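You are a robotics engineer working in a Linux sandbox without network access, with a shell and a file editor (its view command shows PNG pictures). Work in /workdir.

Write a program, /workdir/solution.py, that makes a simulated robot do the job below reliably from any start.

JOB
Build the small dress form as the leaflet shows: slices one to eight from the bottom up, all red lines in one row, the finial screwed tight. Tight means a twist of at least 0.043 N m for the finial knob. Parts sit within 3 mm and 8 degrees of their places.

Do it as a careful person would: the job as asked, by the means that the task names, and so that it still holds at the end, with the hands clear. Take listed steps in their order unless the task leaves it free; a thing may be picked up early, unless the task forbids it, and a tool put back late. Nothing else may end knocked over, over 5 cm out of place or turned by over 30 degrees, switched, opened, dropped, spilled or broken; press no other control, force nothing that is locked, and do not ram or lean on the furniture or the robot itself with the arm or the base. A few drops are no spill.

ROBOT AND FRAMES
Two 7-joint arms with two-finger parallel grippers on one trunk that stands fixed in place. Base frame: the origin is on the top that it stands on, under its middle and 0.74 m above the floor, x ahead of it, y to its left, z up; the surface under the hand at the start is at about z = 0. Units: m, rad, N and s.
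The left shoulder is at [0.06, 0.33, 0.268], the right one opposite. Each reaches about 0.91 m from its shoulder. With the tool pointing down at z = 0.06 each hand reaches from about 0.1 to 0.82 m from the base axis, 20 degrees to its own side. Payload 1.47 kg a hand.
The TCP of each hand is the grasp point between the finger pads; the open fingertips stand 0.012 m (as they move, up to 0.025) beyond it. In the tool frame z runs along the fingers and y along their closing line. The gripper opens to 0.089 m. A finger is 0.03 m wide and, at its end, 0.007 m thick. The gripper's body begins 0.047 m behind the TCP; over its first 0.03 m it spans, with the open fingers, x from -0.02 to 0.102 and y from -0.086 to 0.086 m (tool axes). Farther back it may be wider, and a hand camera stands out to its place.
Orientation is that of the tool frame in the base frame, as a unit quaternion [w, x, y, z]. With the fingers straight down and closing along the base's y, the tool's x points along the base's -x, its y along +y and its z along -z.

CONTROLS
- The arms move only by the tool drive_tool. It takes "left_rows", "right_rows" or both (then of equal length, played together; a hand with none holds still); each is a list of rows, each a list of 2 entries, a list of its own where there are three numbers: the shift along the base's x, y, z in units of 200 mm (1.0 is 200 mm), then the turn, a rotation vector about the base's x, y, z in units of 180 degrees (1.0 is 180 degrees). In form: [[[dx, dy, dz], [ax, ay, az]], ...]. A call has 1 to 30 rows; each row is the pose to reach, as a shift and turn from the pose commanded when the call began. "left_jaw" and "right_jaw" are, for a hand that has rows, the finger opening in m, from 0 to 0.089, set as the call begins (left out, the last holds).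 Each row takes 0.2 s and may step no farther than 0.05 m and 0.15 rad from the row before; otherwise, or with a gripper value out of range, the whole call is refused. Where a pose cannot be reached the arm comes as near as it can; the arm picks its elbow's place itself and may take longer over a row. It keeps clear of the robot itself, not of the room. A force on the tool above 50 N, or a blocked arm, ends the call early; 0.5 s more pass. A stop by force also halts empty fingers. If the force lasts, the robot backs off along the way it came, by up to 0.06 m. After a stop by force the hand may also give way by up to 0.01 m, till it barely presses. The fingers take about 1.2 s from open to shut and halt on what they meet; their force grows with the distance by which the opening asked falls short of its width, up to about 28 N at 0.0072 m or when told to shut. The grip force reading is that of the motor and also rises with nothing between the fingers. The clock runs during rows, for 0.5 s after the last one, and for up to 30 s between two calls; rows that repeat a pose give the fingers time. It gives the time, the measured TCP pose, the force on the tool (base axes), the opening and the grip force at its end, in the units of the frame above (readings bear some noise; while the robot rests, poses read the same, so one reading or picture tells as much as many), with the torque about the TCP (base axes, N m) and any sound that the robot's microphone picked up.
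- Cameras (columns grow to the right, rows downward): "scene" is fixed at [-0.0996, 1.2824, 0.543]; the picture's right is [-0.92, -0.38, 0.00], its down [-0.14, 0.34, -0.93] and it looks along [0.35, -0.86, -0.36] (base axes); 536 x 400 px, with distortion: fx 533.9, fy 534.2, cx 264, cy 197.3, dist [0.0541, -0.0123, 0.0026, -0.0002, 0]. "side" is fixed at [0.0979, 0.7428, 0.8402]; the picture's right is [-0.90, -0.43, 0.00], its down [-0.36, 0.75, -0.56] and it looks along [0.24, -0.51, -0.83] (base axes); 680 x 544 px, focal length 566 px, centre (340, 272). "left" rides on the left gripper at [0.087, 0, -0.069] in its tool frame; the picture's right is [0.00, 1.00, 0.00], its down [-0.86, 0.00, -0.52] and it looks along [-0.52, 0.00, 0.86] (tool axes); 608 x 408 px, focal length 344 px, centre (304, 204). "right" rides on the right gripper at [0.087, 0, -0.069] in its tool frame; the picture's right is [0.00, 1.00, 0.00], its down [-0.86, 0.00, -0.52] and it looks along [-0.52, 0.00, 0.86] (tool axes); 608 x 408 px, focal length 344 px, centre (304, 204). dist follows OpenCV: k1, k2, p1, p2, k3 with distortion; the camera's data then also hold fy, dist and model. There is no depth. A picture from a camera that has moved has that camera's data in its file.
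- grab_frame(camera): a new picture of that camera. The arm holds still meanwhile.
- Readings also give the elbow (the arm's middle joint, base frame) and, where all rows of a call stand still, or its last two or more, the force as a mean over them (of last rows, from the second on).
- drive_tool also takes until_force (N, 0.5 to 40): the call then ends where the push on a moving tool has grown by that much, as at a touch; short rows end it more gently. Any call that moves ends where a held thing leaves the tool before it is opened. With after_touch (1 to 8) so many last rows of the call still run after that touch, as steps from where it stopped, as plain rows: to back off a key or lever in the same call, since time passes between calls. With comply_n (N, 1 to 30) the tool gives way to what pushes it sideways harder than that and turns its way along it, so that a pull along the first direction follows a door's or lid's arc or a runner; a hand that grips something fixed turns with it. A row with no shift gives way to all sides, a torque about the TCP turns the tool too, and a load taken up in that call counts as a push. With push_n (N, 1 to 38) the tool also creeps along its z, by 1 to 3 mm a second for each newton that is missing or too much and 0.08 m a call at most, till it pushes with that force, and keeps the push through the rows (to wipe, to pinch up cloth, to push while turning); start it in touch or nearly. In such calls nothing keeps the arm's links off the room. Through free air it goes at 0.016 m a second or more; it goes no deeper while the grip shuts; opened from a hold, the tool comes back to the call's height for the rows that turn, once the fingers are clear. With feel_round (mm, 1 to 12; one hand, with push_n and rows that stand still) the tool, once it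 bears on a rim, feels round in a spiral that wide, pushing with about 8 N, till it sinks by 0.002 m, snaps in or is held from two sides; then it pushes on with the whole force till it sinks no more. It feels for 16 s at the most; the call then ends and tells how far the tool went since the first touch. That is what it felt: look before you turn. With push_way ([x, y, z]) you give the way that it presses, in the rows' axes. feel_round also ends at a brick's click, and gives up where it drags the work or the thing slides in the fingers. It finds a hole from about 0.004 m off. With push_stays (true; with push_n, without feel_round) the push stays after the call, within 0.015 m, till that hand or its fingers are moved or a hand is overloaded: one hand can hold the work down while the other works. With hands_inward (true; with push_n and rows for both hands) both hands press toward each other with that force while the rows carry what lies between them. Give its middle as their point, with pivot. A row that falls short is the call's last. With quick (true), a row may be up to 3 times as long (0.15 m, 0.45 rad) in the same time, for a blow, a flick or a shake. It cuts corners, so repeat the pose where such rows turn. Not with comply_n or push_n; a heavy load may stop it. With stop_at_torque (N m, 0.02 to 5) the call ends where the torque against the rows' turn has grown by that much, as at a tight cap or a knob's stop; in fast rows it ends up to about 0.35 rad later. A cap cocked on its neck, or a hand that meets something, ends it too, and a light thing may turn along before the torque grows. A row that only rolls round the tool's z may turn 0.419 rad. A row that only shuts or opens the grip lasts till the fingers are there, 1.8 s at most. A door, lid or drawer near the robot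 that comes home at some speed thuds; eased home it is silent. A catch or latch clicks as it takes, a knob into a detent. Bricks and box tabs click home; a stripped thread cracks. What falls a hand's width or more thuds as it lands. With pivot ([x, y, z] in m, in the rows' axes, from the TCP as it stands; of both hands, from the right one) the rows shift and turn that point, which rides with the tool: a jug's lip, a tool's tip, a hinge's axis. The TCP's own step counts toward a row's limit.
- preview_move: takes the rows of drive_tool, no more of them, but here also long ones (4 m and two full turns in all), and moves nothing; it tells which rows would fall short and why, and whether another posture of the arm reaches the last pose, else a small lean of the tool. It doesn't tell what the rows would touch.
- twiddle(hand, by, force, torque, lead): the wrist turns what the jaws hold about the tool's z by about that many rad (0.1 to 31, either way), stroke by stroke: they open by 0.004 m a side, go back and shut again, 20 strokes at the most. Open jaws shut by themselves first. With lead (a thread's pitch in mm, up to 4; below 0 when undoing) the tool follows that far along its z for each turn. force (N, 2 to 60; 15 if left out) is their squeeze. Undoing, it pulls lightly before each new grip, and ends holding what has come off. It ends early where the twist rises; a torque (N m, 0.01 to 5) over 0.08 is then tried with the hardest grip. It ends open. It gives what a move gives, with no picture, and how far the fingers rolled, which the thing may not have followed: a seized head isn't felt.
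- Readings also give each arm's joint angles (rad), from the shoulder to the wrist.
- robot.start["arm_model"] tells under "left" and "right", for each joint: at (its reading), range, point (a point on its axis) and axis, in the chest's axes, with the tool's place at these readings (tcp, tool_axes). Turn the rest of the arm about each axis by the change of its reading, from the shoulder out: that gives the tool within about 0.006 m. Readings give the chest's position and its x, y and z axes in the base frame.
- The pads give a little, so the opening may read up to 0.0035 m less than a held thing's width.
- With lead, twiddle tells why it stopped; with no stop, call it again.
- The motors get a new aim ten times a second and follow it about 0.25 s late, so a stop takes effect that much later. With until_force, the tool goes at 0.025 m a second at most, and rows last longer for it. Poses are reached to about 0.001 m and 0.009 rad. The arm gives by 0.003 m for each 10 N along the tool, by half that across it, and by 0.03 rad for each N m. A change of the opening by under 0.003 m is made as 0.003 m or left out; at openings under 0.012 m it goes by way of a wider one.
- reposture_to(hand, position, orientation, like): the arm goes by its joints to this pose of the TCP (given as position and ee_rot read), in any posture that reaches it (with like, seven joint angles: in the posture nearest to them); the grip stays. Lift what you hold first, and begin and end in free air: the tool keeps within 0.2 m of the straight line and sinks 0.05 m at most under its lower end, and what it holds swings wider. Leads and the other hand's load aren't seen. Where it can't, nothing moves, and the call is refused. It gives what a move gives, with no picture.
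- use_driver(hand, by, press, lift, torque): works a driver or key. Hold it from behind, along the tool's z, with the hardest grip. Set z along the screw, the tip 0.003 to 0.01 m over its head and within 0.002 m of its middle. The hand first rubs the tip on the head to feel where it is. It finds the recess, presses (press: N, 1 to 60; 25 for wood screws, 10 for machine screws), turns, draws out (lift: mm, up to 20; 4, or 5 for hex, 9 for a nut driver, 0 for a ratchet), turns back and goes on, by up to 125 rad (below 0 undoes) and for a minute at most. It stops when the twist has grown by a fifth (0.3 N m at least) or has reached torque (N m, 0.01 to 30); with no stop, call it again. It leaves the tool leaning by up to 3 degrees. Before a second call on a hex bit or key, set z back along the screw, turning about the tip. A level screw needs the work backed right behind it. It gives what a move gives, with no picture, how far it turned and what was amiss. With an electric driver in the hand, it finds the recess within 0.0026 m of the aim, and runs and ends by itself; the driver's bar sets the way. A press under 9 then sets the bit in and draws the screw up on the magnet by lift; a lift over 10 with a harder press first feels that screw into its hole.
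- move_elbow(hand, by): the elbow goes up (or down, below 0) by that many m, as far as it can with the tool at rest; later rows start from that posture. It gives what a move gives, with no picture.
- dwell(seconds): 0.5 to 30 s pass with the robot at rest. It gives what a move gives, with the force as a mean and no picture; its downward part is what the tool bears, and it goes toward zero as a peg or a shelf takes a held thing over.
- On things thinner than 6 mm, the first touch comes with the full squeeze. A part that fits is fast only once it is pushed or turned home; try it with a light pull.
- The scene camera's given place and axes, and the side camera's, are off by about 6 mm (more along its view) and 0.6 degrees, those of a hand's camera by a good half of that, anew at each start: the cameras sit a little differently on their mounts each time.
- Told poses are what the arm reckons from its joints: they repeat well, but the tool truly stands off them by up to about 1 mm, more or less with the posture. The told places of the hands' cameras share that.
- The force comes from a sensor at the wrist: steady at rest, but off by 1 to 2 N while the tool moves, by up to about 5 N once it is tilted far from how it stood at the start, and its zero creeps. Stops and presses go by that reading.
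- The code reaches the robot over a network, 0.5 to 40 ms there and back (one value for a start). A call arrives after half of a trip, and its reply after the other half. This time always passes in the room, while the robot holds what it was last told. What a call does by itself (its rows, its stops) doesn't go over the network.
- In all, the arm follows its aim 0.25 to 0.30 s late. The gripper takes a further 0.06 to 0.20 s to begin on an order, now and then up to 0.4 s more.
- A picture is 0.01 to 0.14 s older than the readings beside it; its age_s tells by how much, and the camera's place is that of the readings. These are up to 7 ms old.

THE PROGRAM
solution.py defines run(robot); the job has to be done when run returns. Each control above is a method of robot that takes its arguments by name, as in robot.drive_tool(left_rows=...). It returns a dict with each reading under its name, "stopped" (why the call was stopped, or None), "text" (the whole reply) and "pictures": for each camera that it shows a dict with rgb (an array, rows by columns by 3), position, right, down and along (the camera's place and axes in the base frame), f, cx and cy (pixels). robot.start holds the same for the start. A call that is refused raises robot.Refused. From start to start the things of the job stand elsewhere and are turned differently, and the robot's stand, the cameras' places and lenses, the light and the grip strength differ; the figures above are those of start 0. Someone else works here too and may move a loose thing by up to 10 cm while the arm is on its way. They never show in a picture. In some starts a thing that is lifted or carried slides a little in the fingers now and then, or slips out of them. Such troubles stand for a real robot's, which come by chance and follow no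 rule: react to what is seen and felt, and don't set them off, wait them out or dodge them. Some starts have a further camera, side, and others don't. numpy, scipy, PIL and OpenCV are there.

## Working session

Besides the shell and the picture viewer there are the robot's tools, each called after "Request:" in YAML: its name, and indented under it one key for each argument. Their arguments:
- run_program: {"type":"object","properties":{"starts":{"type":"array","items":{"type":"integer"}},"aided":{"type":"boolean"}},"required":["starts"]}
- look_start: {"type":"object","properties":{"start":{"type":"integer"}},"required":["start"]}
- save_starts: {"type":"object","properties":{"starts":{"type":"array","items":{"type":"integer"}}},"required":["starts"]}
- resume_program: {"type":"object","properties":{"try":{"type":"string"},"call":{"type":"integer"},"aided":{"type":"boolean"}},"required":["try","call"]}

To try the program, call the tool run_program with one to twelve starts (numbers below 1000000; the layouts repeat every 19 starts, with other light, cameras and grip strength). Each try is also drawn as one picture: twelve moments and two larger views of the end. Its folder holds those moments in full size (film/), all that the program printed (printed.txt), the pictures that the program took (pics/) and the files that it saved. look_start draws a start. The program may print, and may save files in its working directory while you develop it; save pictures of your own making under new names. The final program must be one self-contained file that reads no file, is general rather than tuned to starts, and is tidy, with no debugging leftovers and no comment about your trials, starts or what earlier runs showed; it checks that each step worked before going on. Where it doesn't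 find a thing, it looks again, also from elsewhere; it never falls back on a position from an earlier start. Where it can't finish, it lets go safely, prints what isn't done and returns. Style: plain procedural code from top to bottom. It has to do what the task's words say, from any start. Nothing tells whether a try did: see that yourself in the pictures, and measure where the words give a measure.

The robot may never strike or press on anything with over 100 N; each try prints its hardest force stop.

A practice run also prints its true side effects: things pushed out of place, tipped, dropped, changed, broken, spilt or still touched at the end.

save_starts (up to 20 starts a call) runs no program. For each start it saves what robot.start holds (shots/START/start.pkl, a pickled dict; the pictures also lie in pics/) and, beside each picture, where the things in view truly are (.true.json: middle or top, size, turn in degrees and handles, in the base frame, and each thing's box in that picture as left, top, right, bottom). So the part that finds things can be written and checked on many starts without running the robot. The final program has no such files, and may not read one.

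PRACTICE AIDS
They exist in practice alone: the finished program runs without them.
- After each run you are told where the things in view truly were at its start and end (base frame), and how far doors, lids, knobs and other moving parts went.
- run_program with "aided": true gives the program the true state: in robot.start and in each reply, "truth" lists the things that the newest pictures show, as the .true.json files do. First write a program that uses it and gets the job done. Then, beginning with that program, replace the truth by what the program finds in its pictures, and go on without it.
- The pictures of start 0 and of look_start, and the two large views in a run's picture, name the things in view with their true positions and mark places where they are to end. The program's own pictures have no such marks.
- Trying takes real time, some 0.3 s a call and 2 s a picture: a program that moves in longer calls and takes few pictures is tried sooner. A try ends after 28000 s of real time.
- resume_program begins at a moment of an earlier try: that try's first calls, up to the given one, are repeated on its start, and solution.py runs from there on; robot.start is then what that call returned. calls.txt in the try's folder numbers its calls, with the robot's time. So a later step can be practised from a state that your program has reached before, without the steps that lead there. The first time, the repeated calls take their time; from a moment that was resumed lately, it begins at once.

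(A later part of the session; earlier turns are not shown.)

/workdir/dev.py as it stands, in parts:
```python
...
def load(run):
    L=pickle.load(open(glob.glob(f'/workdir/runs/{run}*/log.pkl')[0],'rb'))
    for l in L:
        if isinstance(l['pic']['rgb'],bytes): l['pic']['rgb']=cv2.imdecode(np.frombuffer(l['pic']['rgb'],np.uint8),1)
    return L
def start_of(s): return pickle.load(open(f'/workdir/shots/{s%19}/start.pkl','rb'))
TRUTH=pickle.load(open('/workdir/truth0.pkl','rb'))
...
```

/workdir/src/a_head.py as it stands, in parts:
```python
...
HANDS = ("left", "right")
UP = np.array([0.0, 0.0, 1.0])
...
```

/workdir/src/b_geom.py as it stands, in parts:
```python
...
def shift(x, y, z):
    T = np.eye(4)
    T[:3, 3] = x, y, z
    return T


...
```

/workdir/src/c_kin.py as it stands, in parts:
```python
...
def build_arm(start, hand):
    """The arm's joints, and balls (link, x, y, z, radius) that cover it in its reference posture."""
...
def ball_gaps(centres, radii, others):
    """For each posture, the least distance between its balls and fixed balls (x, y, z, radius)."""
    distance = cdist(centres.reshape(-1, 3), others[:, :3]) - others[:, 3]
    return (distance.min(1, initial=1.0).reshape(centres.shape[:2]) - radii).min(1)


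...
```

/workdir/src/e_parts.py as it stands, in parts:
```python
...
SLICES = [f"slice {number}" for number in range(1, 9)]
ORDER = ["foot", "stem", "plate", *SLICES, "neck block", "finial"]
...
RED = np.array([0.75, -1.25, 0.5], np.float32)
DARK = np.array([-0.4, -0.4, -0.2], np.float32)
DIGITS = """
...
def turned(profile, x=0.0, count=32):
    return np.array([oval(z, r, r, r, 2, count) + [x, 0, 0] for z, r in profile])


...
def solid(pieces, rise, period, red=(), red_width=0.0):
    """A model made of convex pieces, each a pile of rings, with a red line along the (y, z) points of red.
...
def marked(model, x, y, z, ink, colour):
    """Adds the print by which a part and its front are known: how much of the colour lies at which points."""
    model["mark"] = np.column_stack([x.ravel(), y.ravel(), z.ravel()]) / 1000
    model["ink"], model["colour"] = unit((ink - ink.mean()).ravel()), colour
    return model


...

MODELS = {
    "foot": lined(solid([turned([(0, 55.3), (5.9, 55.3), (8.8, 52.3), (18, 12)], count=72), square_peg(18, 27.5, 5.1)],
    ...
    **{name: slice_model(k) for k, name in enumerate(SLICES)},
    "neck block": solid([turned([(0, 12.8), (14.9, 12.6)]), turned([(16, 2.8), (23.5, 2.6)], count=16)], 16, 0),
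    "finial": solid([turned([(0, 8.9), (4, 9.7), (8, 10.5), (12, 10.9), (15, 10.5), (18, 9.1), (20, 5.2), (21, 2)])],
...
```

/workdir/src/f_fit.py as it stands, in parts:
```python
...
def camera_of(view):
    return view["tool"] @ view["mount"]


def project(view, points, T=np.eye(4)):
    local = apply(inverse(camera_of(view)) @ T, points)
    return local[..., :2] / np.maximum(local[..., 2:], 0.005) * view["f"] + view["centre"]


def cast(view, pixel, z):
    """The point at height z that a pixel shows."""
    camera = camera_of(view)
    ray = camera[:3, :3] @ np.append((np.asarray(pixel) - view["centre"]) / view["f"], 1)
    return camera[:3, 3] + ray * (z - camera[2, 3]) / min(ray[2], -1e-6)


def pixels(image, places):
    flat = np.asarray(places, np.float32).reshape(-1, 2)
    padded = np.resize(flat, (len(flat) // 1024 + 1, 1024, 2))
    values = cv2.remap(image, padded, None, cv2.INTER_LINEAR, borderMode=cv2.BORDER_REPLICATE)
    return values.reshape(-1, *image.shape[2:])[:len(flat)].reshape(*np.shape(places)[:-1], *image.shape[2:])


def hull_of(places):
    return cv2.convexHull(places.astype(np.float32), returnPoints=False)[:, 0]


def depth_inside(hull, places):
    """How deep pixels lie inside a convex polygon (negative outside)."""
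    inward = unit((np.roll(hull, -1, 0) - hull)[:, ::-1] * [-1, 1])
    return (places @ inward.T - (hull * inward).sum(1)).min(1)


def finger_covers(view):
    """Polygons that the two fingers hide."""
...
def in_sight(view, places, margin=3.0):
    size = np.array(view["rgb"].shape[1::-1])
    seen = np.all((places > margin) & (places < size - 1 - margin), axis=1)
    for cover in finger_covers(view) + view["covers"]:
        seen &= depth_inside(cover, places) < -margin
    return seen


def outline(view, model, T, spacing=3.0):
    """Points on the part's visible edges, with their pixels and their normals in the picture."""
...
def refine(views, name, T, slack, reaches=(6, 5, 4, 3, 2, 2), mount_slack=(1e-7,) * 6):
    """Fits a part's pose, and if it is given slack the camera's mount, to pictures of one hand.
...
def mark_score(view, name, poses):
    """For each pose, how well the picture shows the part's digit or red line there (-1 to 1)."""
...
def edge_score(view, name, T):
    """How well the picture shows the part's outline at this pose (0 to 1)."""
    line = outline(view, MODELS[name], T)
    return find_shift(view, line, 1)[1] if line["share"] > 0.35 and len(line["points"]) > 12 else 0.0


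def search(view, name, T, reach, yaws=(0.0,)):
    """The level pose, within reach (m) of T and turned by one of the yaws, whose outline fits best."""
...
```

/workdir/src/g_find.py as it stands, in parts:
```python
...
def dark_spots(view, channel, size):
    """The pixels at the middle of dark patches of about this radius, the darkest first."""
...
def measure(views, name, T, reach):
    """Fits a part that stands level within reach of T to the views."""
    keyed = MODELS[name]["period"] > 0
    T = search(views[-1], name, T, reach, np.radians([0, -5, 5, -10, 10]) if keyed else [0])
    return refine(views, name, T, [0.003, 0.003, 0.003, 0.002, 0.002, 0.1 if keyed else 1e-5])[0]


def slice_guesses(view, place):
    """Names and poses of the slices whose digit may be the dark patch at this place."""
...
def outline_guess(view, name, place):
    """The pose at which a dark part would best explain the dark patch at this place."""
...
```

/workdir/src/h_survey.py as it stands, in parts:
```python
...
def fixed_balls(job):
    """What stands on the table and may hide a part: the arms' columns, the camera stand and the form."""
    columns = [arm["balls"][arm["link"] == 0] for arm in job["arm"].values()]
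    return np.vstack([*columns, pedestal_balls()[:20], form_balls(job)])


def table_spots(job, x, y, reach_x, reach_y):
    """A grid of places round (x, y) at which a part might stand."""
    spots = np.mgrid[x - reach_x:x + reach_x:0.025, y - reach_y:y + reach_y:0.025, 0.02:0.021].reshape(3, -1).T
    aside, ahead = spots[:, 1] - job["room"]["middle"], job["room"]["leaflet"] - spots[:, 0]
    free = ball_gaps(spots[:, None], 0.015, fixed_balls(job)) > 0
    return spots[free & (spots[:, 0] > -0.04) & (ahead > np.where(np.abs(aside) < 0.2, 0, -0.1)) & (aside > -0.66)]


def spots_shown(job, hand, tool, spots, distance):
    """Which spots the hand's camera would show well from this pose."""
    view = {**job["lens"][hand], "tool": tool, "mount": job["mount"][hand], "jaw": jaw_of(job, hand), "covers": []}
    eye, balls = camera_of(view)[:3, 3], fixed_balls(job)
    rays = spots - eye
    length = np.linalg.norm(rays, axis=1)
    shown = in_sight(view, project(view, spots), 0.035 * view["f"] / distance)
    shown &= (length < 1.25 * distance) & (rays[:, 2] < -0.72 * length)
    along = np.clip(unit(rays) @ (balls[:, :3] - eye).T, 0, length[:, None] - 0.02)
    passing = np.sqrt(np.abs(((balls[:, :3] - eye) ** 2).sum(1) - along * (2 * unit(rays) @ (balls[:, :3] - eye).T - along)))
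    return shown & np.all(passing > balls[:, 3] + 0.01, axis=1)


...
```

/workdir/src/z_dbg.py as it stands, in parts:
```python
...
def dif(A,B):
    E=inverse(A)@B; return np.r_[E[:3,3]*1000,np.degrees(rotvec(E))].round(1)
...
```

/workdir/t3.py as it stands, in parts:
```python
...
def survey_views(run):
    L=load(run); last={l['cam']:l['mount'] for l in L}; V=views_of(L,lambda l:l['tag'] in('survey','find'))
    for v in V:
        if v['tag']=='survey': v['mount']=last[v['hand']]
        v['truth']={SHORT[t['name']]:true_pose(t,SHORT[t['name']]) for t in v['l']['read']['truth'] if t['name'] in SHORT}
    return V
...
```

Request:
run_program:
  starts: [19,20,21,22,24,25]
  aided: true

```text
start 19: the program ran to its end; ended at 113 s after 96 calls; force stops 0; side effects: none; picture: runs/014_start19/film.png
truly, at the start (base frame, m): dress form foot middle [0.338, 0.162, 0.015], turned 110.0 degrees; turned stem middle [0.237, 0.002, 0.024], turned -93.0 degrees; oval plate middle [0.222, 0.323, 0.016], turned -90.0 degrees; thigh slice middle [0.325, -0.001, 0.019], turned -89.0 degrees; hip slice middle [0.395, 0.447, 0.019], turned -97.0 degrees; high hip slice middle [0.405, -0.129, 0.019], turned -84.0 degrees; waist slice middle [0.32, 0.321, 0.019], turned 41.0 degrees; midriff slice middle [0.301, -0.222, 0.013], turned 136.0 degrees; bust slice middle [0.216, 0.448, 0.019], turned -99.0 degrees; chest slice middle [0.404, -0.005, 0.019], turned -91.0 degrees; shoulder slice middle [0.079, 0.458, 0.013], turned -35.0 degrees; neck block middle [0.327, 0.462, 0.018], turned -56.0 degrees; finial knob middle [0.216, -0.173, 0.017], turned -119.0 degrees; stem tray middle [0.32, -0.063, 0.005], turned -93.0 degrees; slice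 tray middle [0.307, 0.385, 0.005], turned -90.0 degrees; dress form leaflet middle [0.581, 0.117, 0.133], turned -89.0 degrees
truly, at the end (base frame, m): dress form foot middle [0.338, 0.162, 0.015], turned 110.0 degrees; turned stem middle [0.237, 0.002, 0.024], turned -93.0 degrees; oval plate middle [0.222, 0.323, 0.016], turned -90.0 degrees; thigh slice middle [0.325, -0.001, 0.019], turned -89.0 degrees; hip slice middle [0.395, 0.447, 0.019], turned -97.0 degrees; high hip slice middle [0.405, -0.129, 0.019], turned -84.0 degrees; waist slice middle [0.32, 0.321, 0.019], turned 41.0 degrees; midriff slice middle [0.301, -0.222, 0.013], turned 136.0 degrees; bust slice middle [0.216, 0.448, 0.019], turned -99.0 degrees; chest slice middle [0.404, -0.005, 0.019], turned -91.0 degrees; shoulder slice middle [0.079, 0.458, 0.013], turned -35.0 degrees; neck block middle [0.327, 0.462, 0.018], turned -56.0 degrees; finial knob middle [0.216, -0.173, 0.017], turned -119.0 degrees; yellow t-shirt middle [0.291, 0.707, 0.032], its own corners (two of the hem, then the upper outer ends) [[0.287, 0.786, 0.001], [0.295, 0.714, 0.001], [0.193, 0.658, 0.001], [0.368, 0.762, 0.001]], the middle of its top edge [0.268, 0.623, 0.005], 20% lying open; stem tray middle [0.32, -0.063, 0.005], turned -93.0 degrees; slice tray middle [0.307, 0.385, 0.005], turned -90.0 degrees
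[True, True]
find 2
calib right 9 [ 0.3 -0.1  0.2  0.  -0.   0. ] [ 1.6  1.1 -1.4  0.3  0.   0.1]
right 346 12 t 61.5 0.790226101
calib left 9 [-1.2  0.3  0.2 -0.   0.  -0.3] [ 0.2  0.3 -2.   0.1 -0.1  0.1]
left 339 10 t 110.1 0.6346345660000003

start 20: the program ran to its end; ended at 101 s after 90 calls; force stops 0; side effects: none; picture: runs/014_start20/film.png
truly, at the start (base frame, m): dress form foot middle [0.283, -0.095, 0.015], turned -95.0 degrees; turned stem middle [0.262, -0.252, 0.024], turned -98.0 degrees; oval plate middle [0.272, 0.073, 0.016], turned -90.0 degrees; thigh slice middle [0.349, -0.263, 0.019], turned -94.0 degrees; hip slice middle [0.445, 0.197, 0.019], turned -97.0 degrees; high hip slice middle [0.419, -0.38, 0.019], turned 68.0 degrees; waist slice middle [0.356, 0.073, 0.019], turned -93.0 degrees; midriff slice middle [0.328, -0.386, 0.019], turned -92.0 degrees; bust slice middle [0.136, 0.175, 0.013], turned 75.0 degrees; chest slice middle [0.428, -0.274, 0.019], turned -96.0 degrees; shoulder slice middle [0.335, 0.17, 0.019], turned 158.0 degrees; neck block middle [0.414, 0.09, 0.018], turned 126.0 degrees; finial knob middle [0.276, -0.352, 0.017], turned 174.0 degrees; dress form leaflet middle [0.616, -0.065, 0.133], turned -89.0 degrees; stem tray middle [0.339, -0.325, 0.005], turned -98.0 degrees; slice tray middle [0.357, 0.135, 0.005], turned -90.0 degrees
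truly, at the end (base frame, m): dress form foot middle [0.283, -0.095, 0.015], turned -95.0 degrees; turned stem middle [0.262, -0.252, 0.024], turned -98.0 degrees; oval plate middle [0.272, 0.073, 0.016], turned -90.0 degrees; thigh slice middle [0.349, -0.263, 0.019], turned -94.0 degrees; hip slice middle [0.445, 0.197, 0.019], turned -97.0 degrees; high hip slice middle [0.419, -0.38, 0.019], turned 68.0 degrees; waist slice middle [0.356, 0.073, 0.019], turned -93.0 degrees; midriff slice middle [0.328, -0.386, 0.019], turned -92.0 degrees; bust slice middle [0.136, 0.175, 0.013], turned 75.0 degrees; chest slice middle [0.428, -0.274, 0.019], turned -96.0 degrees; shoulder slice middle [0.335, 0.17, 0.019], turned 158.0 degrees; neck block middle [0.414, 0.09, 0.018], turned 126.0 degrees; finial knob middle [0.276, -0.352, 0.017], turned 174.0 degrees; yellow t-shirt middle [0.341, 0.457, 0.032], its own corners (two of the hem, then the upper outer ends) [[0.337, 0.536, 0.001], [0.345, 0.464, 0.001], [0.243, 0.408, 0.001], [0.418, 0.512, 0.001]], the middle of its top edge [0.318, 0.373, 0.005], 20% lying open; slice tray middle [0.357, 0.135, 0.005], turned -90.0 degrees; stem tray middle [0.339, -0.325, 0.005], turned -98.0 degrees
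[True, True]
find 2
calib right 9 [-0.5  0.9  0.3  0.   0.1 -1. ] [ 1.2  2.9  9.4  0.2 -0.4 -0.1]
right 349 13 t 65.0 0.5871264260000002
calib left 7 [ 0.3 -0.4  0.  -0.   0.   0.2] [-1.5 -0.4 -7.5 -0.3 -0.4 -0.1]
left 340 10 t 98.5 3.696602797

start 21: the program ran to its end; ended at 109 s after 96 calls; force stops 0; side effects: none; picture: runs/014_start21/film.png
truly, at the start (base frame, m): dress form foot middle [0.378, 0.206, 0.015], turned 119.0 degrees; turned stem middle [0.162, 0.05, 0.018], turned 171.0 degrees; oval plate middle [0.272, 0.373, 0.016], turned -90.0 degrees; thigh slice middle [0.359, 0.047, 0.019], turned -86.0 degrees; hip slice middle [0.445, 0.497, 0.019], turned -97.0 degrees; high hip slice middle [0.384, -0.078, 0.019], turned 143.0 degrees; waist slice middle [0.356, 0.373, 0.019], turned -93.0 degrees; midriff slice middle [0.275, -0.002, 0.019], turned 127.0 degrees; bust slice middle [0.153, 0.46, 0.013], turned 119.0 degrees; chest slice middle [0.438, 0.047, 0.019], turned -88.0 degrees; shoulder slice middle [0.346, 0.508, 0.019], turned 95.0 degrees; neck block middle [0.458, 0.398, 0.018], turned -50.0 degrees; finial knob middle [0.311, -0.129, 0.017], turned 114.0 degrees; stem tray middle [0.357, -0.015, 0.005], turned -90.0 degrees; dress form leaflet middle [0.622, 0.242, 0.133], turned -90.0 degrees; slice tray middle [0.357, 0.435, 0.005], turned -90.0 degrees
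truly, at the end (base frame, m): dress form foot middle [0.378, 0.206, 0.015], turned 119.0 degrees; turned stem middle [0.162, 0.05, 0.018], turned 171.0 degrees; oval plate middle [0.272, 0.373, 0.016], turned -90.0 degrees; thigh slice middle [0.359, 0.047, 0.019], turned -86.0 degrees; hip slice middle [0.445, 0.497, 0.019], turned -97.0 degrees; high hip slice middle [0.384, -0.078, 0.019], turned 143.0 degrees; waist slice middle [0.356, 0.373, 0.019], turned -93.0 degrees; midriff slice middle [0.275, -0.002, 0.019], turned 127.0 degrees; bust slice middle [0.153, 0.46, 0.013], turned 119.0 degrees; chest slice middle [0.438, 0.047, 0.019], turned -88.0 degrees; shoulder slice middle [0.346, 0.508, 0.019], turned 95.0 degrees; neck block middle [0.458, 0.398, 0.018], turned -50.0 degrees; finial knob middle [0.311, -0.129, 0.017], turned 114.0 degrees; yellow t-shirt middle [0.341, 0.757, 0.032], its own corners (two of the hem, then the upper outer ends) [[0.337, 0.836, 0.001], [0.345, 0.764, 0.001], [0.243, 0.708, 0.001], [0.418, 0.812, 0.001]], the middle of its top edge [0.318, 0.673, 0.005], 20% lying open; slice tray middle [0.357, 0.435, 0.005], turned -90.0 degrees; stem tray middle [0.357, -0.015, 0.005], turned -90.0 degrees
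[True, True]
find 2
calib right 9 [ 0.6 -0.2  0.3  0.  -0.   0.5] [-2.8 -1.2  7.7 -0.2  0.   0. ]
right 356 13 t 64.1 0.9494211389999998
calib left 9 [ 0.3 -0.2  0.2 -0.  -0.   0.1] [-2.  -0.2 -4.7 -0.1 -0.3 -0. ]
left 345 10 t 106.1 0.3535006009999999

start 22: the program ran to its end; ended at 94 s after 81 calls; force stops 0; side effects: none; picture: runs/014_start22/film.png
truly, at the start (base frame, m): dress form foot middle [0.245, 0.164, 0.015], turned 15.0 degrees; turned stem middle [0.095, 0.008, 0.018], turned -89.0 degrees; oval plate middle [0.222, 0.323, 0.016], turned -90.0 degrees; thigh slice middle [0.25, -0.014, 0.019], turned 83.0 degrees; hip slice middle [0.395, 0.447, 0.019], turned -97.0 degrees; high hip slice middle [0.397, -0.145, 0.019], turned -87.0 degrees; waist slice middle [0.306, 0.323, 0.019], turned -93.0 degrees; midriff slice middle [0.32, -0.111, 0.019], turned 83.0 degrees; bust slice middle [0.101, 0.454, 0.013], turned 160.0 degrees; chest slice middle [0.404, -0.021, 0.019], turned -94.0 degrees; shoulder slice middle [0.306, 0.447, 0.019], turned -82.0 degrees; neck block middle [0.417, 0.311, 0.018], turned -157.0 degrees; finial knob middle [0.257, -0.106, 0.017], turned 176.0 degrees; dress form leaflet middle [0.578, 0.165, 0.133], turned -90.0 degrees; stem tray middle [0.316, -0.074, 0.005], turned -96.0 degrees; slice tray middle [0.307, 0.385, 0.005], turned -90.0 degrees
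truly, at the end (base frame, m): dress form foot middle [0.245, 0.164, 0.015], turned 15.0 degrees; turned stem middle [0.095, 0.008, 0.018], turned -89.0 degrees; oval plate middle [0.222, 0.323, 0.016], turned -90.0 degrees; thigh slice middle [0.25, -0.014, 0.019], turned 83.0 degrees; hip slice middle [0.395, 0.447, 0.019], turned -97.0 degrees; high hip slice middle [0.397, -0.145, 0.019], turned -87.0 degrees; waist slice middle [0.306, 0.323, 0.019], turned -93.0 degrees; midriff slice middle [0.32, -0.111, 0.019], turned 83.0 degrees; bust slice middle [0.101, 0.454, 0.013], turned 160.0 degrees; chest slice middle [0.404, -0.021, 0.019], turned -94.0 degrees; shoulder slice middle [0.306, 0.447, 0.019], turned -82.0 degrees; neck block middle [0.417, 0.311, 0.018], turned -157.0 degrees; finial knob middle [0.257, -0.106, 0.017], turned 176.0 degrees; yellow t-shirt middle [0.291, 0.707, 0.032], its own corners (two of the hem, then the upper outer ends) [[0.287, 0.786, 0.001], [0.295, 0.714, 0.001], [0.193, 0.658, 0.001], [0.368, 0.762, 0.001]], the middle of its top edge [0.268, 0.623, 0.005], 20% lying open; stem tray middle [0.316, -0.074, 0.005], turned -96.0 degrees; slice tray middle [0.307, 0.385, 0.005], turned -90.0 degrees
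[True, True]
find 2
calib right 7 [ 0.4  0.3 -0.   0.1 -0.  -0.1] [ 0.9  2.1  0.1 -0.1  0.1  0. ]
right 338 10 t 51.3 1.525355391
calib left 8 [-0.1 -0.2 -0.1  0.1 -0.   0.2] [ 4.2  3.3 -5.3  0.1  0.4  0.2]
left 327 9 t 91.7 0.4183014580000002

start 24: the program ran to its end; ended at 107 s after 86 calls; force stops 0; side effects: none; picture: runs/014_start24/film.png
truly, at the start (base frame, m): dress form foot middle [0.292, 0.007, 0.015], turned -67.0 degrees; turned stem middle [0.259, -0.157, 0.024], turned -28.0 degrees; oval plate middle [0.272, 0.173, 0.016], turned -90.0 degrees; thigh slice middle [0.368, -0.158, 0.019], turned -85.0 degrees; hip slice middle [0.456, 0.191, 0.019], turned 97.0 degrees; high hip slice middle [0.457, -0.28, 0.019], turned -80.0 degrees; waist slice middle [0.356, 0.173, 0.019], turned -93.0 degrees; midriff slice middle [0.361, -0.263, 0.019], turned 84.0 degrees; bust slice middle [0.285, 0.311, 0.019], turned -49.0 degrees; chest slice middle [0.447, -0.156, 0.019], turned -87.0 degrees; shoulder slice middle [0.168, 0.271, 0.013], turned -80.0 degrees; neck block middle [0.37, 0.306, 0.018], turned -95.0 degrees; finial knob middle [0.271, -0.232, 0.017], turned 135.0 degrees; stem tray middle [0.368, -0.22, 0.005], turned -89.0 degrees; slice tray middle [0.357, 0.235, 0.005], turned -90.0 degrees; dress form leaflet middle [0.62, 0.007, 0.133], turned -89.0 degrees
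truly, at the end (base frame, m): dress form foot middle [0.371, -0.02, 0.015], turned -68.0 degrees; turned stem middle [0.259, -0.157, 0.024], turned -28.0 degrees; oval plate middle [0.272, 0.173, 0.016], turned -90.0 degrees; thigh slice middle [0.368, -0.158, 0.019], turned -85.0 degrees; hip slice middle [0.456, 0.191, 0.019], turned 97.0 degrees; high hip slice middle [0.457, -0.28, 0.019], turned -80.0 degrees; waist slice middle [0.356, 0.173, 0.019], turned -93.0 degrees; midriff slice middle [0.361, -0.263, 0.019], turned 84.0 degrees; bust slice middle [0.285, 0.311, 0.019], turned -49.0 degrees; chest slice middle [0.447, -0.156, 0.019], turned -87.0 degrees; shoulder slice middle [0.168, 0.271, 0.013], turned -80.0 degrees; neck block middle [0.37, 0.306, 0.018], turned -95.0 degrees; finial knob middle [0.271, -0.232, 0.017], turned 135.0 degrees; yellow t-shirt middle [0.341, 0.557, 0.032], its own corners (two of the hem, then the upper outer ends) [[0.337, 0.636, 0.001], [0.345, 0.564, 0.001], [0.243, 0.508, 0.001], [0.418, 0.612, 0.001]], the middle of its top edge [0.318, 0.473, 0.005], 20% lying open; stem tray middle [0.368, -0.22, 0.005], turned -89.0 degrees; slice tray middle [0.357, 0.235, 0.005], turned -90.0 degrees
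[True, True]
find 2
calib right 8 [-0.3  0.9  0.2  0.  -0.   0. ] [ 0.4 -2.4  3.9 -0.1 -0.2 -0.2]
right 340 12 t 60.5 0.4883545360000001
calib left 8 [ 0.6  0.1  0.   0.  -0.  -0.8] [-0.8 -0.6 -0.1 -0.   0.1  0.1]
left 337 10 t 104.2 0.3275749809999997

start 25: the program ran to its end; ended at 108 s after 86 calls; force stops 0; side effects: none; picture: runs/014_start25/film.png
truly, at the start (base frame, m): dress form foot middle [0.227, 0.156, 0.015], turned 47.0 degrees; turned stem middle [0.221, -0.003, 0.024], turned -90.0 degrees; oval plate middle [0.222, 0.323, 0.016], turned -90.0 degrees; thigh slice middle [0.309, -0.003, 0.019], turned -86.0 degrees; hip slice middle [0.395, 0.447, 0.019], turned -97.0 degrees; high hip slice middle [0.392, -0.142, 0.019], turned 31.0 degrees; waist slice middle [0.306, 0.311, 0.019], turned 124.0 degrees; midriff slice middle [0.287, -0.147, 0.019], turned 63.0 degrees; bust slice middle [0.095, 0.442, 0.013], turned 151.0 degrees; chest slice middle [0.392, -0.021, 0.019], turned -76.0 degrees; shoulder slice middle [0.306, 0.447, 0.019], turned -82.0 degrees; neck block middle [0.415, 0.353, 0.018], turned 163.0 degrees; finial knob middle [0.416, -0.219, 0.011], turned 180.0 degrees; stem tray middle [0.307, -0.065, 0.005], turned -90.0 degrees; dress form leaflet middle [0.571, 0.134, 0.133], turned -87.0 degrees; slice tray middle [0.307, 0.385, 0.005], turned -90.0 degrees
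truly, at the end (base frame, m): dress form foot middle [0.286, 0.149, 0.015], turned 46.0 degrees; turned stem middle [0.221, -0.003, 0.024], turned -90.0 degrees; oval plate middle [0.222, 0.323, 0.016], turned -90.0 degrees; thigh slice middle [0.309, -0.003, 0.019], turned -86.0 degrees; hip slice middle [0.395, 0.447, 0.019], turned -97.0 degrees; high hip slice middle [0.392, -0.142, 0.019], turned 31.0 degrees; waist slice middle [0.306, 0.311, 0.019], turned 124.0 degrees; midriff slice middle [0.287, -0.147, 0.019], turned 63.0 degrees; bust slice middle [0.095, 0.442, 0.013], turned 151.0 degrees; chest slice middle [0.392, -0.021, 0.019], turned -76.0 degrees; shoulder slice middle [0.306, 0.447, 0.019], turned -82.0 degrees; neck block middle [0.415, 0.353, 0.018], turned 163.0 degrees; finial knob middle [0.416, -0.219, 0.011], turned 180.0 degrees; yellow t-shirt middle [0.291, 0.707, 0.032], its own corners (two of the hem, then the upper outer ends) [[0.287, 0.786, 0.001], [0.295, 0.714, 0.001], [0.193, 0.658, 0.001], [0.368, 0.762, 0.001]], the middle of its top edge [0.268, 0.623, 0.005], 20% lying open; slice tray middle [0.307, 0.385, 0.005], turned -90.0 degrees; stem tray middle [0.307, -0.065, 0.005], turned -90.0 degrees
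[True, True]
find 2
calib right 7 [18.1  0.7  0.   0.1 -0.1 -0.5] [-8.6  8.1  6.8 -0.4 -0.1  0.1]
right 338 10 t 54.2 0.633033366
calib left 8 [-0.1  0.9 -0.   0.   0.   0.7] [-0.3  1.7 -0.7  0.1  0.2  0.1]
left 328 12 t 105.9 0.4160428279999997
```

```bash
cd /workdir && cat >> src/g_find.py <<'E'


def figure(view, name, T):
    """The part's median colour at this pose, and how cleanly it stands out dark from its surroundings (0 to 1)."""
    model = MODELS[name]
    places = project(view, model["vertices"], T)
    low, high = places.min(0), places.max(0)
    grid = (low + high) / 2 + np.mgrid[-0.7:0.7:24j, -0.7:0.7:24j].reshape(2, -1).T * (high - low)
    grid = grid[in_sight(view, grid)]
    depth = np.max([depth_inside(places[piece["index"]][hull_of(places[piece["index"]])], grid)
                    for piece in model["pieces"]], 0) / (high - low).mean()
    colours = np.log(pixels(view["rgb"], grid) + 8)
    inside, outside = colours[depth > 0.02], colours[(depth < -0.02) & (depth > -0.15)]
    if min(len(inside), len(outside)) < 20:
        return np.zeros(3), 0.0
    own, around = np.median(inside, 0), np.median(outside, 0)
    metric = np.eye(3) - 0.8 / 3
    way = metric @ (own - around)
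    between = way @ (own + around) / 2
    return own, max(0.0, np.mean(inside @ way > between) - np.mean(outside @ way > between)) * (own[2] < around[2] - 0.15)
E
python3 - <<'E'
s=open('/workdir/src/e_parts.py').read()
s=s.replace('''MODELS = {''','''def studded(model):
    """Adds the brass stud on the neck block as its mark."""
    radius, angle = np.meshgrid([0.7, 1.6, 7.5, 10.0], np.arange(12) * np.pi / 6)
    return marked(model, radius * np.cos(angle), radius * np.sin(angle), np.where(radius < 3, 22, 15), 1.0 * (radius < 3), BRASS)


MODELS = {''')
s=s.replace('"neck block": solid([turned([(0, 12.8), (14.9, 12.6)]), turned([(16, 2.8), (23.5, 2.6)], count=16)], 16, 0),','"neck block": studded(solid([turned([(0, 12.8), (14.9, 12.6)]), turned([(16, 2.8), (23.5, 2.6)], count=16)], 16, 0)),')
s=s.replace('DARK = np','BRASS = np.array([0.2, 0.8, -1.0], np.float32)\nDARK = np')
open('/workdir/src/e_parts.py','w').write(s)
E
cat > t4.py <<'E'
from t3 import *
cv2.setNumThreads(1)
R=[]
for run in sys.argv[2:]:
    for v in survey_views(run):
        eye=camera_of(v)[:3,3]
        for ch,size,names in ((0,0.005,None),(2,0.013,['stem','neck block','finial']),(2,0.03,['plate']),(2,0.05,['foot'])):
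            rank=0
            for px in dark_spots(v,ch,size):
                p=cast(v,px,0.021 if names is None else 0.012); r=p-eye
                if np.linalg.norm(r)>0.45 or r[2]>-0.6*np.linalg.norm(r): continue
                rank+=1
                for name,T in slice_guesses(v,p) if names is None else [(m,outline_guess(v,m,p)) for m in names]:
                    e0=edge_score(v,name,T); m0=mark_score(v,name,T[None])[0] if 'mark' in MODELS[name] else 0
                    if names is None and (m0<0.6 or e0<0.1): continue
                    f0=figure(v,name,T)[1] if names else 0
                    if names and f0<0.2: continue
                    T=measure([v],name,T,0.004); e=edge_score(v,name,T); m=mark_score(v,name,T[None])[0] if 'mark' in MODELS[name] else 0
                    d=dif(v['truth'][name],T) if name in v['truth'] else np.full(6,99.); ok=np.hypot(*d[:2])<9
                    on=[n for n,t in v['truth'].items() if np.linalg.norm((t-T)[:2,3])<MODELS[n]['radius']]
                    own,f=figure(v,name,T) if names else (np.zeros(3),0)
                    R.append(dict(run=run,n=v['l']['n'],name=name,ok=ok,d=d,e=e,m=m,e0=e0,m0=m0,f0=f0,f=f,rg=own[0]-own[1],gb=own[1]-own[2],on=on,rank=rank,T=T,dist=np.linalg.norm(r),share=outline(v,MODELS[name],T)['share']))
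pickle.dump(R,open(sys.argv[1],'wb'))
E
(python3 t4.py /tmp/r1.pkl 013_start26 013_start28 014_start19 014_start20 & python3 t4.py /tmp/r2.pkl 014_start21 014_start22 014_start24 014_start25; wait)
cat > t5.py <<'E'
import pickle,numpy as np
np.set_printoptions(suppress=True,linewidth=170,precision=2)
R=pickle.load(open('/tmp/r1.pkl','rb'))+pickle.load(open('/tmp/r2.pkl','rb'))
def q(rs,k,ps): return np.percentile([r[k] for r in rs],ps) if rs else None
for name in ['slice','foot','plate','stem','neck','finial']:
    rs=[r for r in R if r['name'].startswith(name)]
    good=[r for r in rs if r['ok'] and (abs(r['d'][5])<20 or name in('stem','neck','finial'))]; bad=[r for r in rs if not r['ok']]
    print(name,len(good),len(bad),'flipped',sum(r['ok'] for r in rs)-len(good))
    print('  good',*[(k,q(good,k,[2,10,50,98])) for k in (('e0','m0','e','m','rank') if name=='slice' else ('f0','e','m','f','rg','gb','rank'))])
    for r in sorted(bad,key=lambda r:-(r['e']+(r['m'] if name in('slice','foot') else r['f'])))[:7]: print('  bad',r['run'][-2:],r['n'],r['name'],r['on'],'e%.2f m%.2f f%.2f rg%.2f gb%.2f'%(r['e'],r['m'],r['f'],r['rg'],r['gb']),r['T'][:3,3])
E
python3 t5.py | sed 's/array//g'
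```

```text
slice 302 27412 flipped 103
  good ('e0', ([0.32, 0.51, 0.63, 0.72])) ('m0', ([0.64, 0.72, 0.88, 0.96])) ('e', ([0.47, 0.57, 0.66, 0.74])) ('m', ([-0.  ,  0.88,  0.94,  0.98])) ('rank', ([  2.  ,   6.  ,  25.  , 116.98]))
  bad 25 24 slice 1 ['slice 1'] e0.75 m0.96 f0.00 rg0.00 gb0.00 [ 0.31 -0.02  0.  ]
  bad 25 24 slice 5 ['slice 5'] e0.73 m0.95 f0.00 rg0.00 gb0.00 [ 0.28 -0.16  0.  ]
  bad 25 26 slice 1 ['slice 1'] e0.71 m0.96 f0.00 rg0.00 gb0.00 [ 0.3  -0.02  0.  ]
  bad 25 32 slice 5 ['slice 5'] e0.68 m0.95 f0.00 rg0.00 gb0.00 [ 0.27 -0.14  0.  ]
  bad 25 39 slice 7 ['slice 7'] e0.67 m0.96 f0.00 rg0.00 gb0.00 [ 0.39 -0.04  0.  ]
  bad 25 28 slice 7 ['slice 7'] e0.68 m0.94 f0.00 rg0.00 gb0.00 [ 0.38 -0.03  0.  ]
  bad 25 39 slice 1 ['slice 1'] e0.71 m0.92 f0.00 rg0.00 gb0.00 [ 0.3  -0.02  0.  ]
foot 63 315 flipped 12
  good ('f0', ([0.81, 0.85, 0.96, 0.99])) ('e', ([0.57, 0.69, 0.76, 0.81])) ('m', ([0.36, 0.75, 0.95, 0.99])) ('f', ([0.83, 0.87, 0.96, 0.99])) ('rg', ([-0.04,  0.01,  0.04,  0.08])) ('gb', ([-0.02, -0.  ,  0.03,  0.1 ])) ('rank', ([1., 1., 2., 4.]))
  bad 25 28 foot ['foot'] e0.79 m0.99 f0.90 rg-0.07 gb-0.04 [ 0.27  0.14 -0.  ]
  bad 25 28 foot ['foot'] e0.79 m0.99 f0.90 rg-0.07 gb-0.04 [ 0.27  0.14 -0.  ]
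  bad 25 39 foot ['foot'] e0.61 m0.95 f0.98 rg-0.07 gb-0.01 [0.28 0.13 0.  ]
  bad 25 37 foot ['foot'] e0.57 m0.95 f0.92 rg-0.07 gb-0.01 [0.28 0.14 0.  ]
  bad 21 93 foot ['plate'] e0.42 m0.44 f0.52 rg0.24 gb0.14 [0.24 0.37 0.  ]
  bad 24 77 foot [] e0.32 m0.52 f0.44 rg0.18 gb0.64 [0.28 0.52 0.  ]
  bad 26 77 foot [] e0.35 m0.47 f0.24 rg0.10 gb0.14 [0.39 0.13 0.  ]
plate 49 680 flipped 10
  good ('f0', ([0.7 , 0.85, 0.93, 0.98])) ('e', ([0.53, 0.6 , 0.67, 0.73])) ('m', ([-0.06,  0.26,  0.96,  0.99])) ('f', ([0.62, 0.85, 0.96, 0.99])) ('rg', ([0.19, 0.23, 0.3 , 0.38])) ('gb', ([0.1 , 0.12, 0.2 , 0.32])) ('rank', ([1.  , 1.  , 2.  , 6.04]))
  bad 28 76 plate ['foot'] e0.47 m0.01 f0.96 rg-0.01 gb-0.00 [0.27 0.24 0.  ]
  bad 21 45 plate ['slice 5'] e0.55 m-0.62 f0.87 rg0.26 gb0.34 [ 0.28 -0.01  0.01]
  bad 21 49 plate ['plate'] e0.52 m0.03 f0.88 rg0.21 gb0.10 [0.28 0.36 0.01]
  bad 21 31 plate ['slice 5'] e0.50 m-0.08 f0.88 rg0.25 gb0.33 [ 0.27 -0.    0.01]
  bad 24 81 plate ['foot'] e0.51 m0.02 f0.86 rg0.07 gb0.04 [0.34 0.01 0.01]
  bad 20 37 plate ['slice 3'] e0.56 m0.22 f0.79 rg0.25 gb0.32 [ 0.42 -0.38  0.01]
  bad 28 71 plate ['foot'] e0.51 m-0.04 f0.84 rg0.04 gb0.06 [0.3  0.24 0.01]
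stem 50 1089 flipped 0
  good ('f0', ([0.53, 0.59, 0.9 , 1.  ])) ('e', ([0.  , 0.  , 0.55, 0.65])) ('m', ([0., 0., 0., 0.])) ('f', ([0.54, 0.67, 0.92, 1.  ])) ('rg', ([0.11, 0.18, 0.29, 0.38])) ('gb', ([0.07, 0.14, 0.23, 0.37])) ('rank', ([ 1.  ,  1.  ,  2.  , 10.04]))
  bad 25 26 stem [] e0.64 m0.00 f0.97 rg0.12 gb0.08 [ 0.22 -0.02  0.  ]
  bad 25 39 stem [] e0.60 m0.00 f0.96 rg0.13 gb0.08 [ 0.22 -0.02  0.  ]
  bad 19 42 stem [] e0.51 m0.00 f0.97 rg0.05 gb0.14 [ 0.01 -0.04 -0.  ]
  bad 25 32 stem [] e0.49 m0.00 f0.98 rg0.12 gb0.08 [0.21 0.   0.  ]
  bad 24 6 stem ['neck block'] e0.56 m0.00 f0.89 rg0.13 gb0.13 [ 0.37  0.31 -0.  ]
  bad 20 75 stem ['neck block'] e0.52 m0.00 f0.88 rg0.19 gb0.12 [ 0.42  0.09 -0.  ]
  bad 22 80 stem ['neck block'] e0.46 m0.00 f0.92 rg0.21 gb0.18 [ 0.42  0.31 -0.01]
neck 42 1228 flipped 0
  good ('f0', ([0.61, 0.81, 0.95, 0.99])) ('e', ([0.  , 0.58, 0.64, 0.73])) ('m', ([0.05, 0.63, 0.94, 0.99])) ('f', ([0.73, 0.82, 0.96, 1.  ])) ('rg', ([0.11, 0.19, 0.28, 0.37])) ('gb', ([0.11, 0.14, 0.23, 0.36])) ('rank', ([ 1.  ,  1.  ,  2.  , 16.54]))
  bad 28 39 neck block ['stem'] e0.61 m-0.56 f0.91 rg0.35 gb0.36 [0.03 0.09 0.  ]
  bad 20 48 neck block ['stem'] e0.68 m0.06 f0.79 rg0.33 gb0.11 [ 0.26 -0.25  0.  ]
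  bad 20 31 neck block ['finial'] e0.61 m0.22 f0.84 rg0.25 gb0.94 [ 0.27 -0.35  0.  ]
  bad 25 71 neck block [] e0.55 m-0.24 f0.87 rg0.16 gb0.17 [-0.04  0.3   0.  ]
  bad 25 75 neck block [] e0.54 m0.31 f0.87 rg0.08 gb0.10 [0.3  0.38 0.  ]
  bad 25 67 neck block [] e0.58 m0.27 f0.83 rg0.10 gb0.12 [0.26 0.46 0.  ]
  bad 26 32 neck block ['stem'] e0.56 m-0.10 f0.84 rg0.26 gb0.39 [ 0.08 -0.14  0.  ]
finial 56 1248 flipped 0
  good ('f0', ([0.59, 0.75, 0.84, 0.91])) ('e', ([0.  , 0.28, 0.67, 0.74])) ('m', ([0., 0., 0., 0.])) ('f', ([0.73, 0.79, 0.86, 0.93])) ('rg', ([0.08, 0.25, 0.29, 0.35])) ('gb', ([0.14, 0.91, 1.04, 1.12])) ('rank', ([1. , 1. , 1. , 8.7]))
  bad 19 40 finial [] e0.72 m0.00 f0.94 rg0.04 gb0.09 [ 0.51 -0.07  0.  ]
  bad 21 31 finial [] e0.70 m0.00 f0.89 rg0.14 gb0.14 [0.55 0.25 0.  ]
  bad 19 54 finial [] e0.74 m0.00 f0.84 rg0.24 gb0.66 [0.6 0.1 0. ]
  bad 25 85 finial ['plate'] e0.67 m0.00 f0.89 rg0.08 gb0.10 [0.22 0.33 0.  ]
  bad 19 54 finial [] e0.69 m0.00 f0.88 rg0.25 gb0.23 [0.6  0.21 0.  ]
  bad 25 77 finial [] e0.69 m0.00 f0.87 rg0.18 gb0.16 [0.41 0.59 0.  ]
  bad 25 41 finial [] e0.71 m0.00 f0.84 rg0.20 gb0.99 [ 0.4  -0.22 -0.  ]
```

```bash
cd /workdir && cat > src/g_find.py <<'E'


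# ---------------------------------------------------------------- recognising parts

def dark_spots(view, channel, size, z):
    """Places at height z that look dark in a colour channel over about this radius, the darkest first."""
    eye = camera_of(view)[:3, 3]
    scale = min(1.0, 4.5 * (eye[2] - z) / (size * view["f"]))
    weight = np.ones(view["rgb"].shape[:2], np.float32)
    for cover in finger_covers(view) + view["covers"]:
        cv2.fillConvexPoly(weight, np.round(cover).astype(np.int32), 0.0)
    weight = cv2.erode(weight, np.ones((7, 7)))
    shade, weight = (cv2.GaussianBlur(cv2.resize(image, None, fx=scale, fy=scale, interpolation=cv2.INTER_AREA), (0, 0), 2.7)
                     for image in (np.log(view["rgb"][..., channel] + 12) * weight, weight))
    xx, xy, yy = (cv2.Sobel(shade / (weight + 1e-4), cv2.CV_32F, 2 - k, k, scale=0.25) for k in range(3))
    depth = (xx + yy - np.hypot(xx - yy, 2 * xy)) * (weight > 0.6)
    rows, columns = np.nonzero((depth == cv2.dilate(depth, np.ones((7, 7)))) & (depth > 0.002))
    found = (np.column_stack([columns, rows])[np.argsort(-depth[rows, columns])] + 0.5) / scale - 0.5
    places = np.array([cast(view, pixel, z) for pixel in found]).reshape(-1, 3)
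    length = np.linalg.norm(places - eye, axis=1)
    return places[(length < 0.55) & (eye[2] - z > 0.6 * length)]


def level_poses(places, yaws):
    poses = np.tile(np.eye(4), (len(places), len(yaws), 1, 1))
    poses[..., :3, :3] = Rotation.from_rotvec(np.outer(yaws, UP)).as_matrix()
    poses[..., :3, 3] = np.asarray(places)[:, None]
    return poses.reshape(-1, 4, 4)


def measure(views, name, T, reach, tilt=0.002):
    """Fits a part that stands within reach of T to the views."""
    keyed = MODELS[name]["period"] > 0
    T = search(views[-1], name, T, reach, np.radians([0, -5, 5, -10, 10]) if keyed else [0])
    return refine(views, name, T, [0.003, 0.003, 0.003, tilt, tilt, 0.1 if keyed else 1e-5])[0]


def slice_guesses(view, names, place):
    """Names and poses of the slices whose digit may be the dark patch at this place."""
    poses = level_poses(place + np.mgrid[-1:2, -1:2, :1].reshape(3, -1).T * 0.0014, np.arange(36) * np.pi / 18)
    guesses = []
    for name in names:
        tries = poses @ shift(*-MODELS[name]["mark"].mean(0))
        scores = mark_score(view, name, tries)
        first = scores.argmax()
        second = np.argmax(scores * (tries[:, :3, 0] @ tries[first, :3, 0] < 0))
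        guesses += [(scores[k], name, tries[k]) for k in (first, second)]
    guesses.sort(key=lambda guess: -guess[0])
    return [(name, T) for score, name, T in guesses[:4] if score > max(0.65, guesses[0][0] - 0.15)]


def outline_guess(view, name, place):
    """The pose at which a dark part would best explain the dark patch at this place."""
    model = MODELS[name]
    T = shift(*place - model["rise"] / 2 * UP)
    T = search(view, name, T, 0.3 * model["radius"] + 0.004, np.arange(12 if name == "plate" else 1) * np.pi / 12)
    if name == "stem":
        return search(view, name, T, 0.001, np.arange(6) * np.pi / 12)
    if model["period"]:
        yaws = np.arange(120) * np.pi / 60
        tries = T @ level_poses(np.zeros((1, 3)), yaws if name == "foot" else yaws[np.abs(np.sin(yaws)) < 0.2])
        return tries[mark_score(view, name, tries).argmax()]
    return T


def figure(view, name, T):
    """How cleanly a dark part's silhouette parts from its surroundings (0 to 1); 0 if the colour isn't the part's."""
    places = project(view, MODELS[name]["vertices"], T)
    low, high = places.min(0), places.max(0)
    grid = (low + high) / 2 + np.mgrid[-0.7:0.7:24j, -0.7:0.7:24j].reshape(2, -1).T * (high - low)
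    grid = grid[in_sight(view, grid)]
    pieces = [places[piece["index"]] for piece in MODELS[name]["pieces"]]
    depth = np.max([depth_inside(piece[hull_of(piece)], grid) for piece in pieces], 0) / (high - low).mean()
    colours = np.log(pixels(view["rgb"], grid) + 8)
    inside, outside = colours[depth > 0.02], colours[(depth < -0.02) & (depth > -0.15)]
    if min(len(inside), len(outside)) < 20:
        return 0.0
    own, around = np.median(inside, 0), np.median(outside, 0)
    reddish, yellowish = own[:2] - own[1:]
    material = reddish < 0.2 if name == "foot" else reddish > 0.08 and (yellowish > 0.62) == (name == "finial")
    if not material or own[2] > around[2] - 0.1:
        return 0.0
    way = (np.eye(3) - 0.8 / 3) @ (own - around)
    between = way @ (own + around) / 2
    return max(0.0, np.mean(inside @ way > between) - np.mean(outside @ way > between))


def likeness(view, name, T):
    """How clearly the view shows this part at this pose: 1 to 2, or 0 if it doesn't."""
    signs = [] if name in SLICES else [figure(view, name, T)]
    if "mark" in MODELS[name]:
        signs.append(mark_score(view, name, T[None])[0])
    edge = edge_score(view, name, T)
    if edge < 0.42 or signs[0] < 0.65 or signs[-1] < 0.45:
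        return 0.0
    return edge + np.mean(signs) - 0.1 * (name == "stem")


def recognise(view, names, floor, allowed):
    """Sightings (likeness, name, pose) of upright parts at about this floor height, at places that are allowed."""
    guesses = []
    for group, channel, size, z, most in ((SLICES, 0, 0.005, 0.018, 24), (["plate"], 2, 0.03, 0.006, 5),
                                          (["stem", "neck block", "finial"], 2, 0.013, 0.01, 8), (["foot"], 2, 0.05, 0.009, 3)):
        wanted = [name for name in group if name in names]
        places = dark_spots(view, channel, size, floor + z) if wanted else np.zeros((0, 3))
        for place in places[allowed(places)][:most]:
            guesses += (slice_guesses(view, wanted, place) if group is SLICES else
                        [(name, outline_guess(view, name, place)) for name in wanted])
    sightings = []
    for name, T in guesses:
        if edge_score(view, name, search(view, name, T, 0.002, [0, -0.1, 0.1])) > 0.33:
            T = measure([view], name, T, 0.004)
            sightings.append((likeness(view, name, T), name, T))
    return [sighting for sighting in sightings if sighting[0] > 0]
E
python3 - <<'E'
s=open('/workdir/src/h_survey.py').read()
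old=s[s.index('def table_spots'):s.index('def spots_shown')]
new='''def on_open_table(job, places):
    """Which places lie on the table, clear of the robot, the leaflet and the form."""
    aside, ahead = places[:, 1] - job["room"]["middle"], job["room"]["leaflet"] - places[:, 0]
    free = ball_gaps(places[:, None], 0.012, fixed_balls(job)) > 0
    return free & (places[:, 0] > -0.05) & (ahead > np.where(np.abs(aside) < 0.25, -0.01, -0.15)) & (aside > -0.68)


def table_spots(job, x, y, reach_x, reach_y):
    """A grid of places round (x, y) at which a part might stand."""
    spots = np.mgrid[x - reach_x:x + reach_x:0.025, y - reach_y:y + reach_y:0.025, 0.02:0.021].reshape(3, -1).T
    return spots[on_open_table(job, spots)]


'''
s=s.replace(old,new); open('/workdir/src/h_survey.py','w').write(s)
s=open('/workdir/src/c_kin.py').read()
s=s.replace("    return (distance.min(1, initial=1.0).reshape(centres.shape[:2]) - radii).min(1)","    return (distance.min(1, initial=1.0).reshape(centres.shape[:2]) - radii).min(1)")
open('/workdir/src/c_kin.py','w').write(s)
E
cat > t6.py <<'E'
from t3 import *
cv2.setNumThreads(1)
for run in sys.argv[1:]:
    s=int(run.split('start')[1]); S=start_of(s); V=survey_views(run); t0=time.time()
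    TR={t['name']:t for t in TRUTH[s%19]} if isinstance(TRUTH[s%19],list) else TRUTH[s%19]
    truth={}
    for v in V: truth.update(v['truth'])
    job={'arm':{h:build_arm(S,h) for h in HANDS},'form':None,'top':'foot','room':{'leaflet':0.5,'middle':0.15}}
    out=[]
    for v in V:
        if v['tag']=='find': out.append([(round(float(sc),2),tuple(dif(v['truth']['foot'],T)[[0,1,5]].round().astype(int).tolist())) for sc,n,T in recognise(v,['foot'],0,lambda p:on_open_table(job,p))])
    job['form']=truth['foot']; job['room']={'leaflet':TR['dress form leaflet']['centre'][0]-0.105,'middle':TR['dress form foot']['centre'][1]}
    sg=[x for v in V if v['tag']=='survey' for x in recognise(v,ORDER[1:],0.003,lambda p:on_open_table(job,p))]
    print(run,'%.1fs/view'%((time.time()-t0)/len(V)),out)
    line=[];bad=[]
    for n in ORDER[1:]:
        g=[];
        for sc,m,T in sg:
            if m!=n: continue
            d=dif(truth[n],T)
            if np.hypot(*d[:2])<(9 if s!=25 else 25) and (MODELS[n]['period']<2 or abs(d[5])<10): g.append(sc)
            else: bad.append('%s %.2f@%s'%(n,sc,[k for k,t in truth.items() if np.linalg.norm((t-T)[:2,3])<0.03] or T[:2,3].round(2)))
        line.append('%s:%d/%.2f'%(n[:2]+n[-1],len(g),max(g,default=0)))
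    print('  ',' '.join(line)); print('   bad',len(bad),sorted(bad,key=lambda b:-float(b.split('@')[0][-4:]))[:5])
E
(python3 t6.py 013_start26 013_start28 014_start19 014_start20 > /tmp/o1 & python3 t6.py 014_start21 014_start22 014_start24 014_start25 > /tmp/o2; wait); cat /tmp/o1 /tmp/o2
```

```text
013_start26 1.1s/view [[(1.55, (-1, -4, 1))], []]
   stm:6/1.26 ple:4/1.67 sl1:7/1.62 sl2:3/1.55 sl3:1/1.53 sl4:2/1.54 sl5:3/1.56 sl6:2/1.46 sl7:0/0.00 sl8:4/1.65 nek:5/1.59 fil:7/1.60
   bad 6 ["slice 1 1.32@['slice 7']", "slice 5 1.28@['slice 3']", "slice 1 1.27@['slice 7']", "slice 5 1.27@['slice 3']", "stem 1.21@['neck block']"]
013_start28 1.0s/view [[], [(1.47, (1, 0, 1))]]
   stm:2/1.27 ple:4/1.68 sl1:4/1.66 sl2:0/0.00 sl3:2/1.63 sl4:6/1.61 sl5:4/1.61 sl6:0/0.00 sl7:1/1.58 sl8:3/1.68 nek:5/1.65 fil:6/1.60
   bad 7 ["slice 1 1.22@['slice 7']", "stem 1.21@['neck block']", "slice 7 1.19@['slice 1']", "slice 2 1.18@['slice 3']", "stem 1.16@['neck block']"]
014_start19 0.8s/view [[], [(1.66, (3, -1, 0))]]
   stm:9/1.51 ple:2/1.62 sl1:6/1.63 sl2:1/1.47 sl3:1/1.58 sl4:4/1.64 sl5:3/1.58 sl6:2/1.59 sl7:3/1.63 sl8:3/1.56 nek:6/1.65 fil:7/1.56
   bad 9 ["stem 1.24@['neck block']", "stem 1.21@['neck block']", "slice 6 1.19@['slice 2']", "slice 1 1.18@['slice 7']", "slice 5 1.18@['slice 3']"]
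014_start20 0.7s/view [[(1.71, (0, 4, -2))], [(1.77, (6, 3, -1))]]
   stm:7/1.47 ple:7/1.68 sl1:8/1.67 sl2:1/1.59 sl3:1/1.64 sl4:6/1.66 sl5:3/1.60 sl6:4/1.56 sl7:2/1.61 sl8:6/1.69 nek:5/1.69 fil:6/1.66
   bad 12 ["stem 1.28@['neck block']", "slice 4 1.27@['slice 3']", "slice 7 1.25@['slice 1']", "slice 7 1.23@['slice 1']", "slice 1 1.21@['slice 7']"]
014_start21 1.1s/view [[], [(1.7, (-2, 0, 2))]]
   stm:7/1.53 ple:5/1.70 sl1:7/1.71 sl2:1/1.52 sl3:3/1.66 sl4:5/1.65 sl5:6/1.66 sl6:3/1.50 sl7:1/1.60 sl8:5/1.68 nek:6/1.67 fil:8/1.57
   bad 14 ["slice 6 1.33@['slice 5']", "slice 1 1.31@['slice 7']", "slice 1 1.28@['slice 7']", "slice 2 1.27@['slice 7']", "slice 1 1.25@['slice 7']"]
014_start22 0.9s/view [[(1.57, (8, 1, -5))], [(1.46, (6, -9, -2))]]
   stm:6/1.41 ple:5/1.69 sl1:3/1.63 sl2:2/1.56 sl3:2/1.62 sl4:4/1.67 sl5:2/1.58 sl6:4/1.51 sl7:3/1.69 sl8:4/1.67 nek:2/1.58 fil:6/1.64
   bad 1 ["slice 1 1.16@['slice 7']"]
014_start24 0.7s/view [[(1.76, (0, 0, 0))], [(1.7, (1, 0, 0))]]
   stm:6/1.37 ple:3/1.65 sl1:5/1.63 sl2:1/1.56 sl3:0/0.00 sl4:2/1.60 sl5:2/1.66 sl6:4/1.69 sl7:1/1.67 sl8:3/1.66 nek:5/1.67 fil:5/1.59
   bad 8 ["slice 1 1.26@['slice 7']", "stem 1.23@['neck block']", "stem 1.23@['neck block']", "slice 7 1.21@['slice 2']", "slice 7 1.19@['slice 1']"]
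014_start25 0.7s/view [[(1.68, (3, 4, 0))], [(1.64, (4, 0, 0))]]
   stm:4/1.50 ple:5/1.64 sl1:6/1.71 sl2:2/1.53 sl3:0/0.00 sl4:7/1.63 sl5:0/0.00 sl6:1/1.52 sl7:3/1.62 sl8:2/1.63 nek:4/1.57 fil:3/1.54
   bad 9 ["stem 1.26@['stem']", "slice 1 1.25@['slice 7']", "slice 1 1.25@['slice 7']", "slice 1 1.24@['slice 7']", "slice 1 1.19@['slice 7']"]
```

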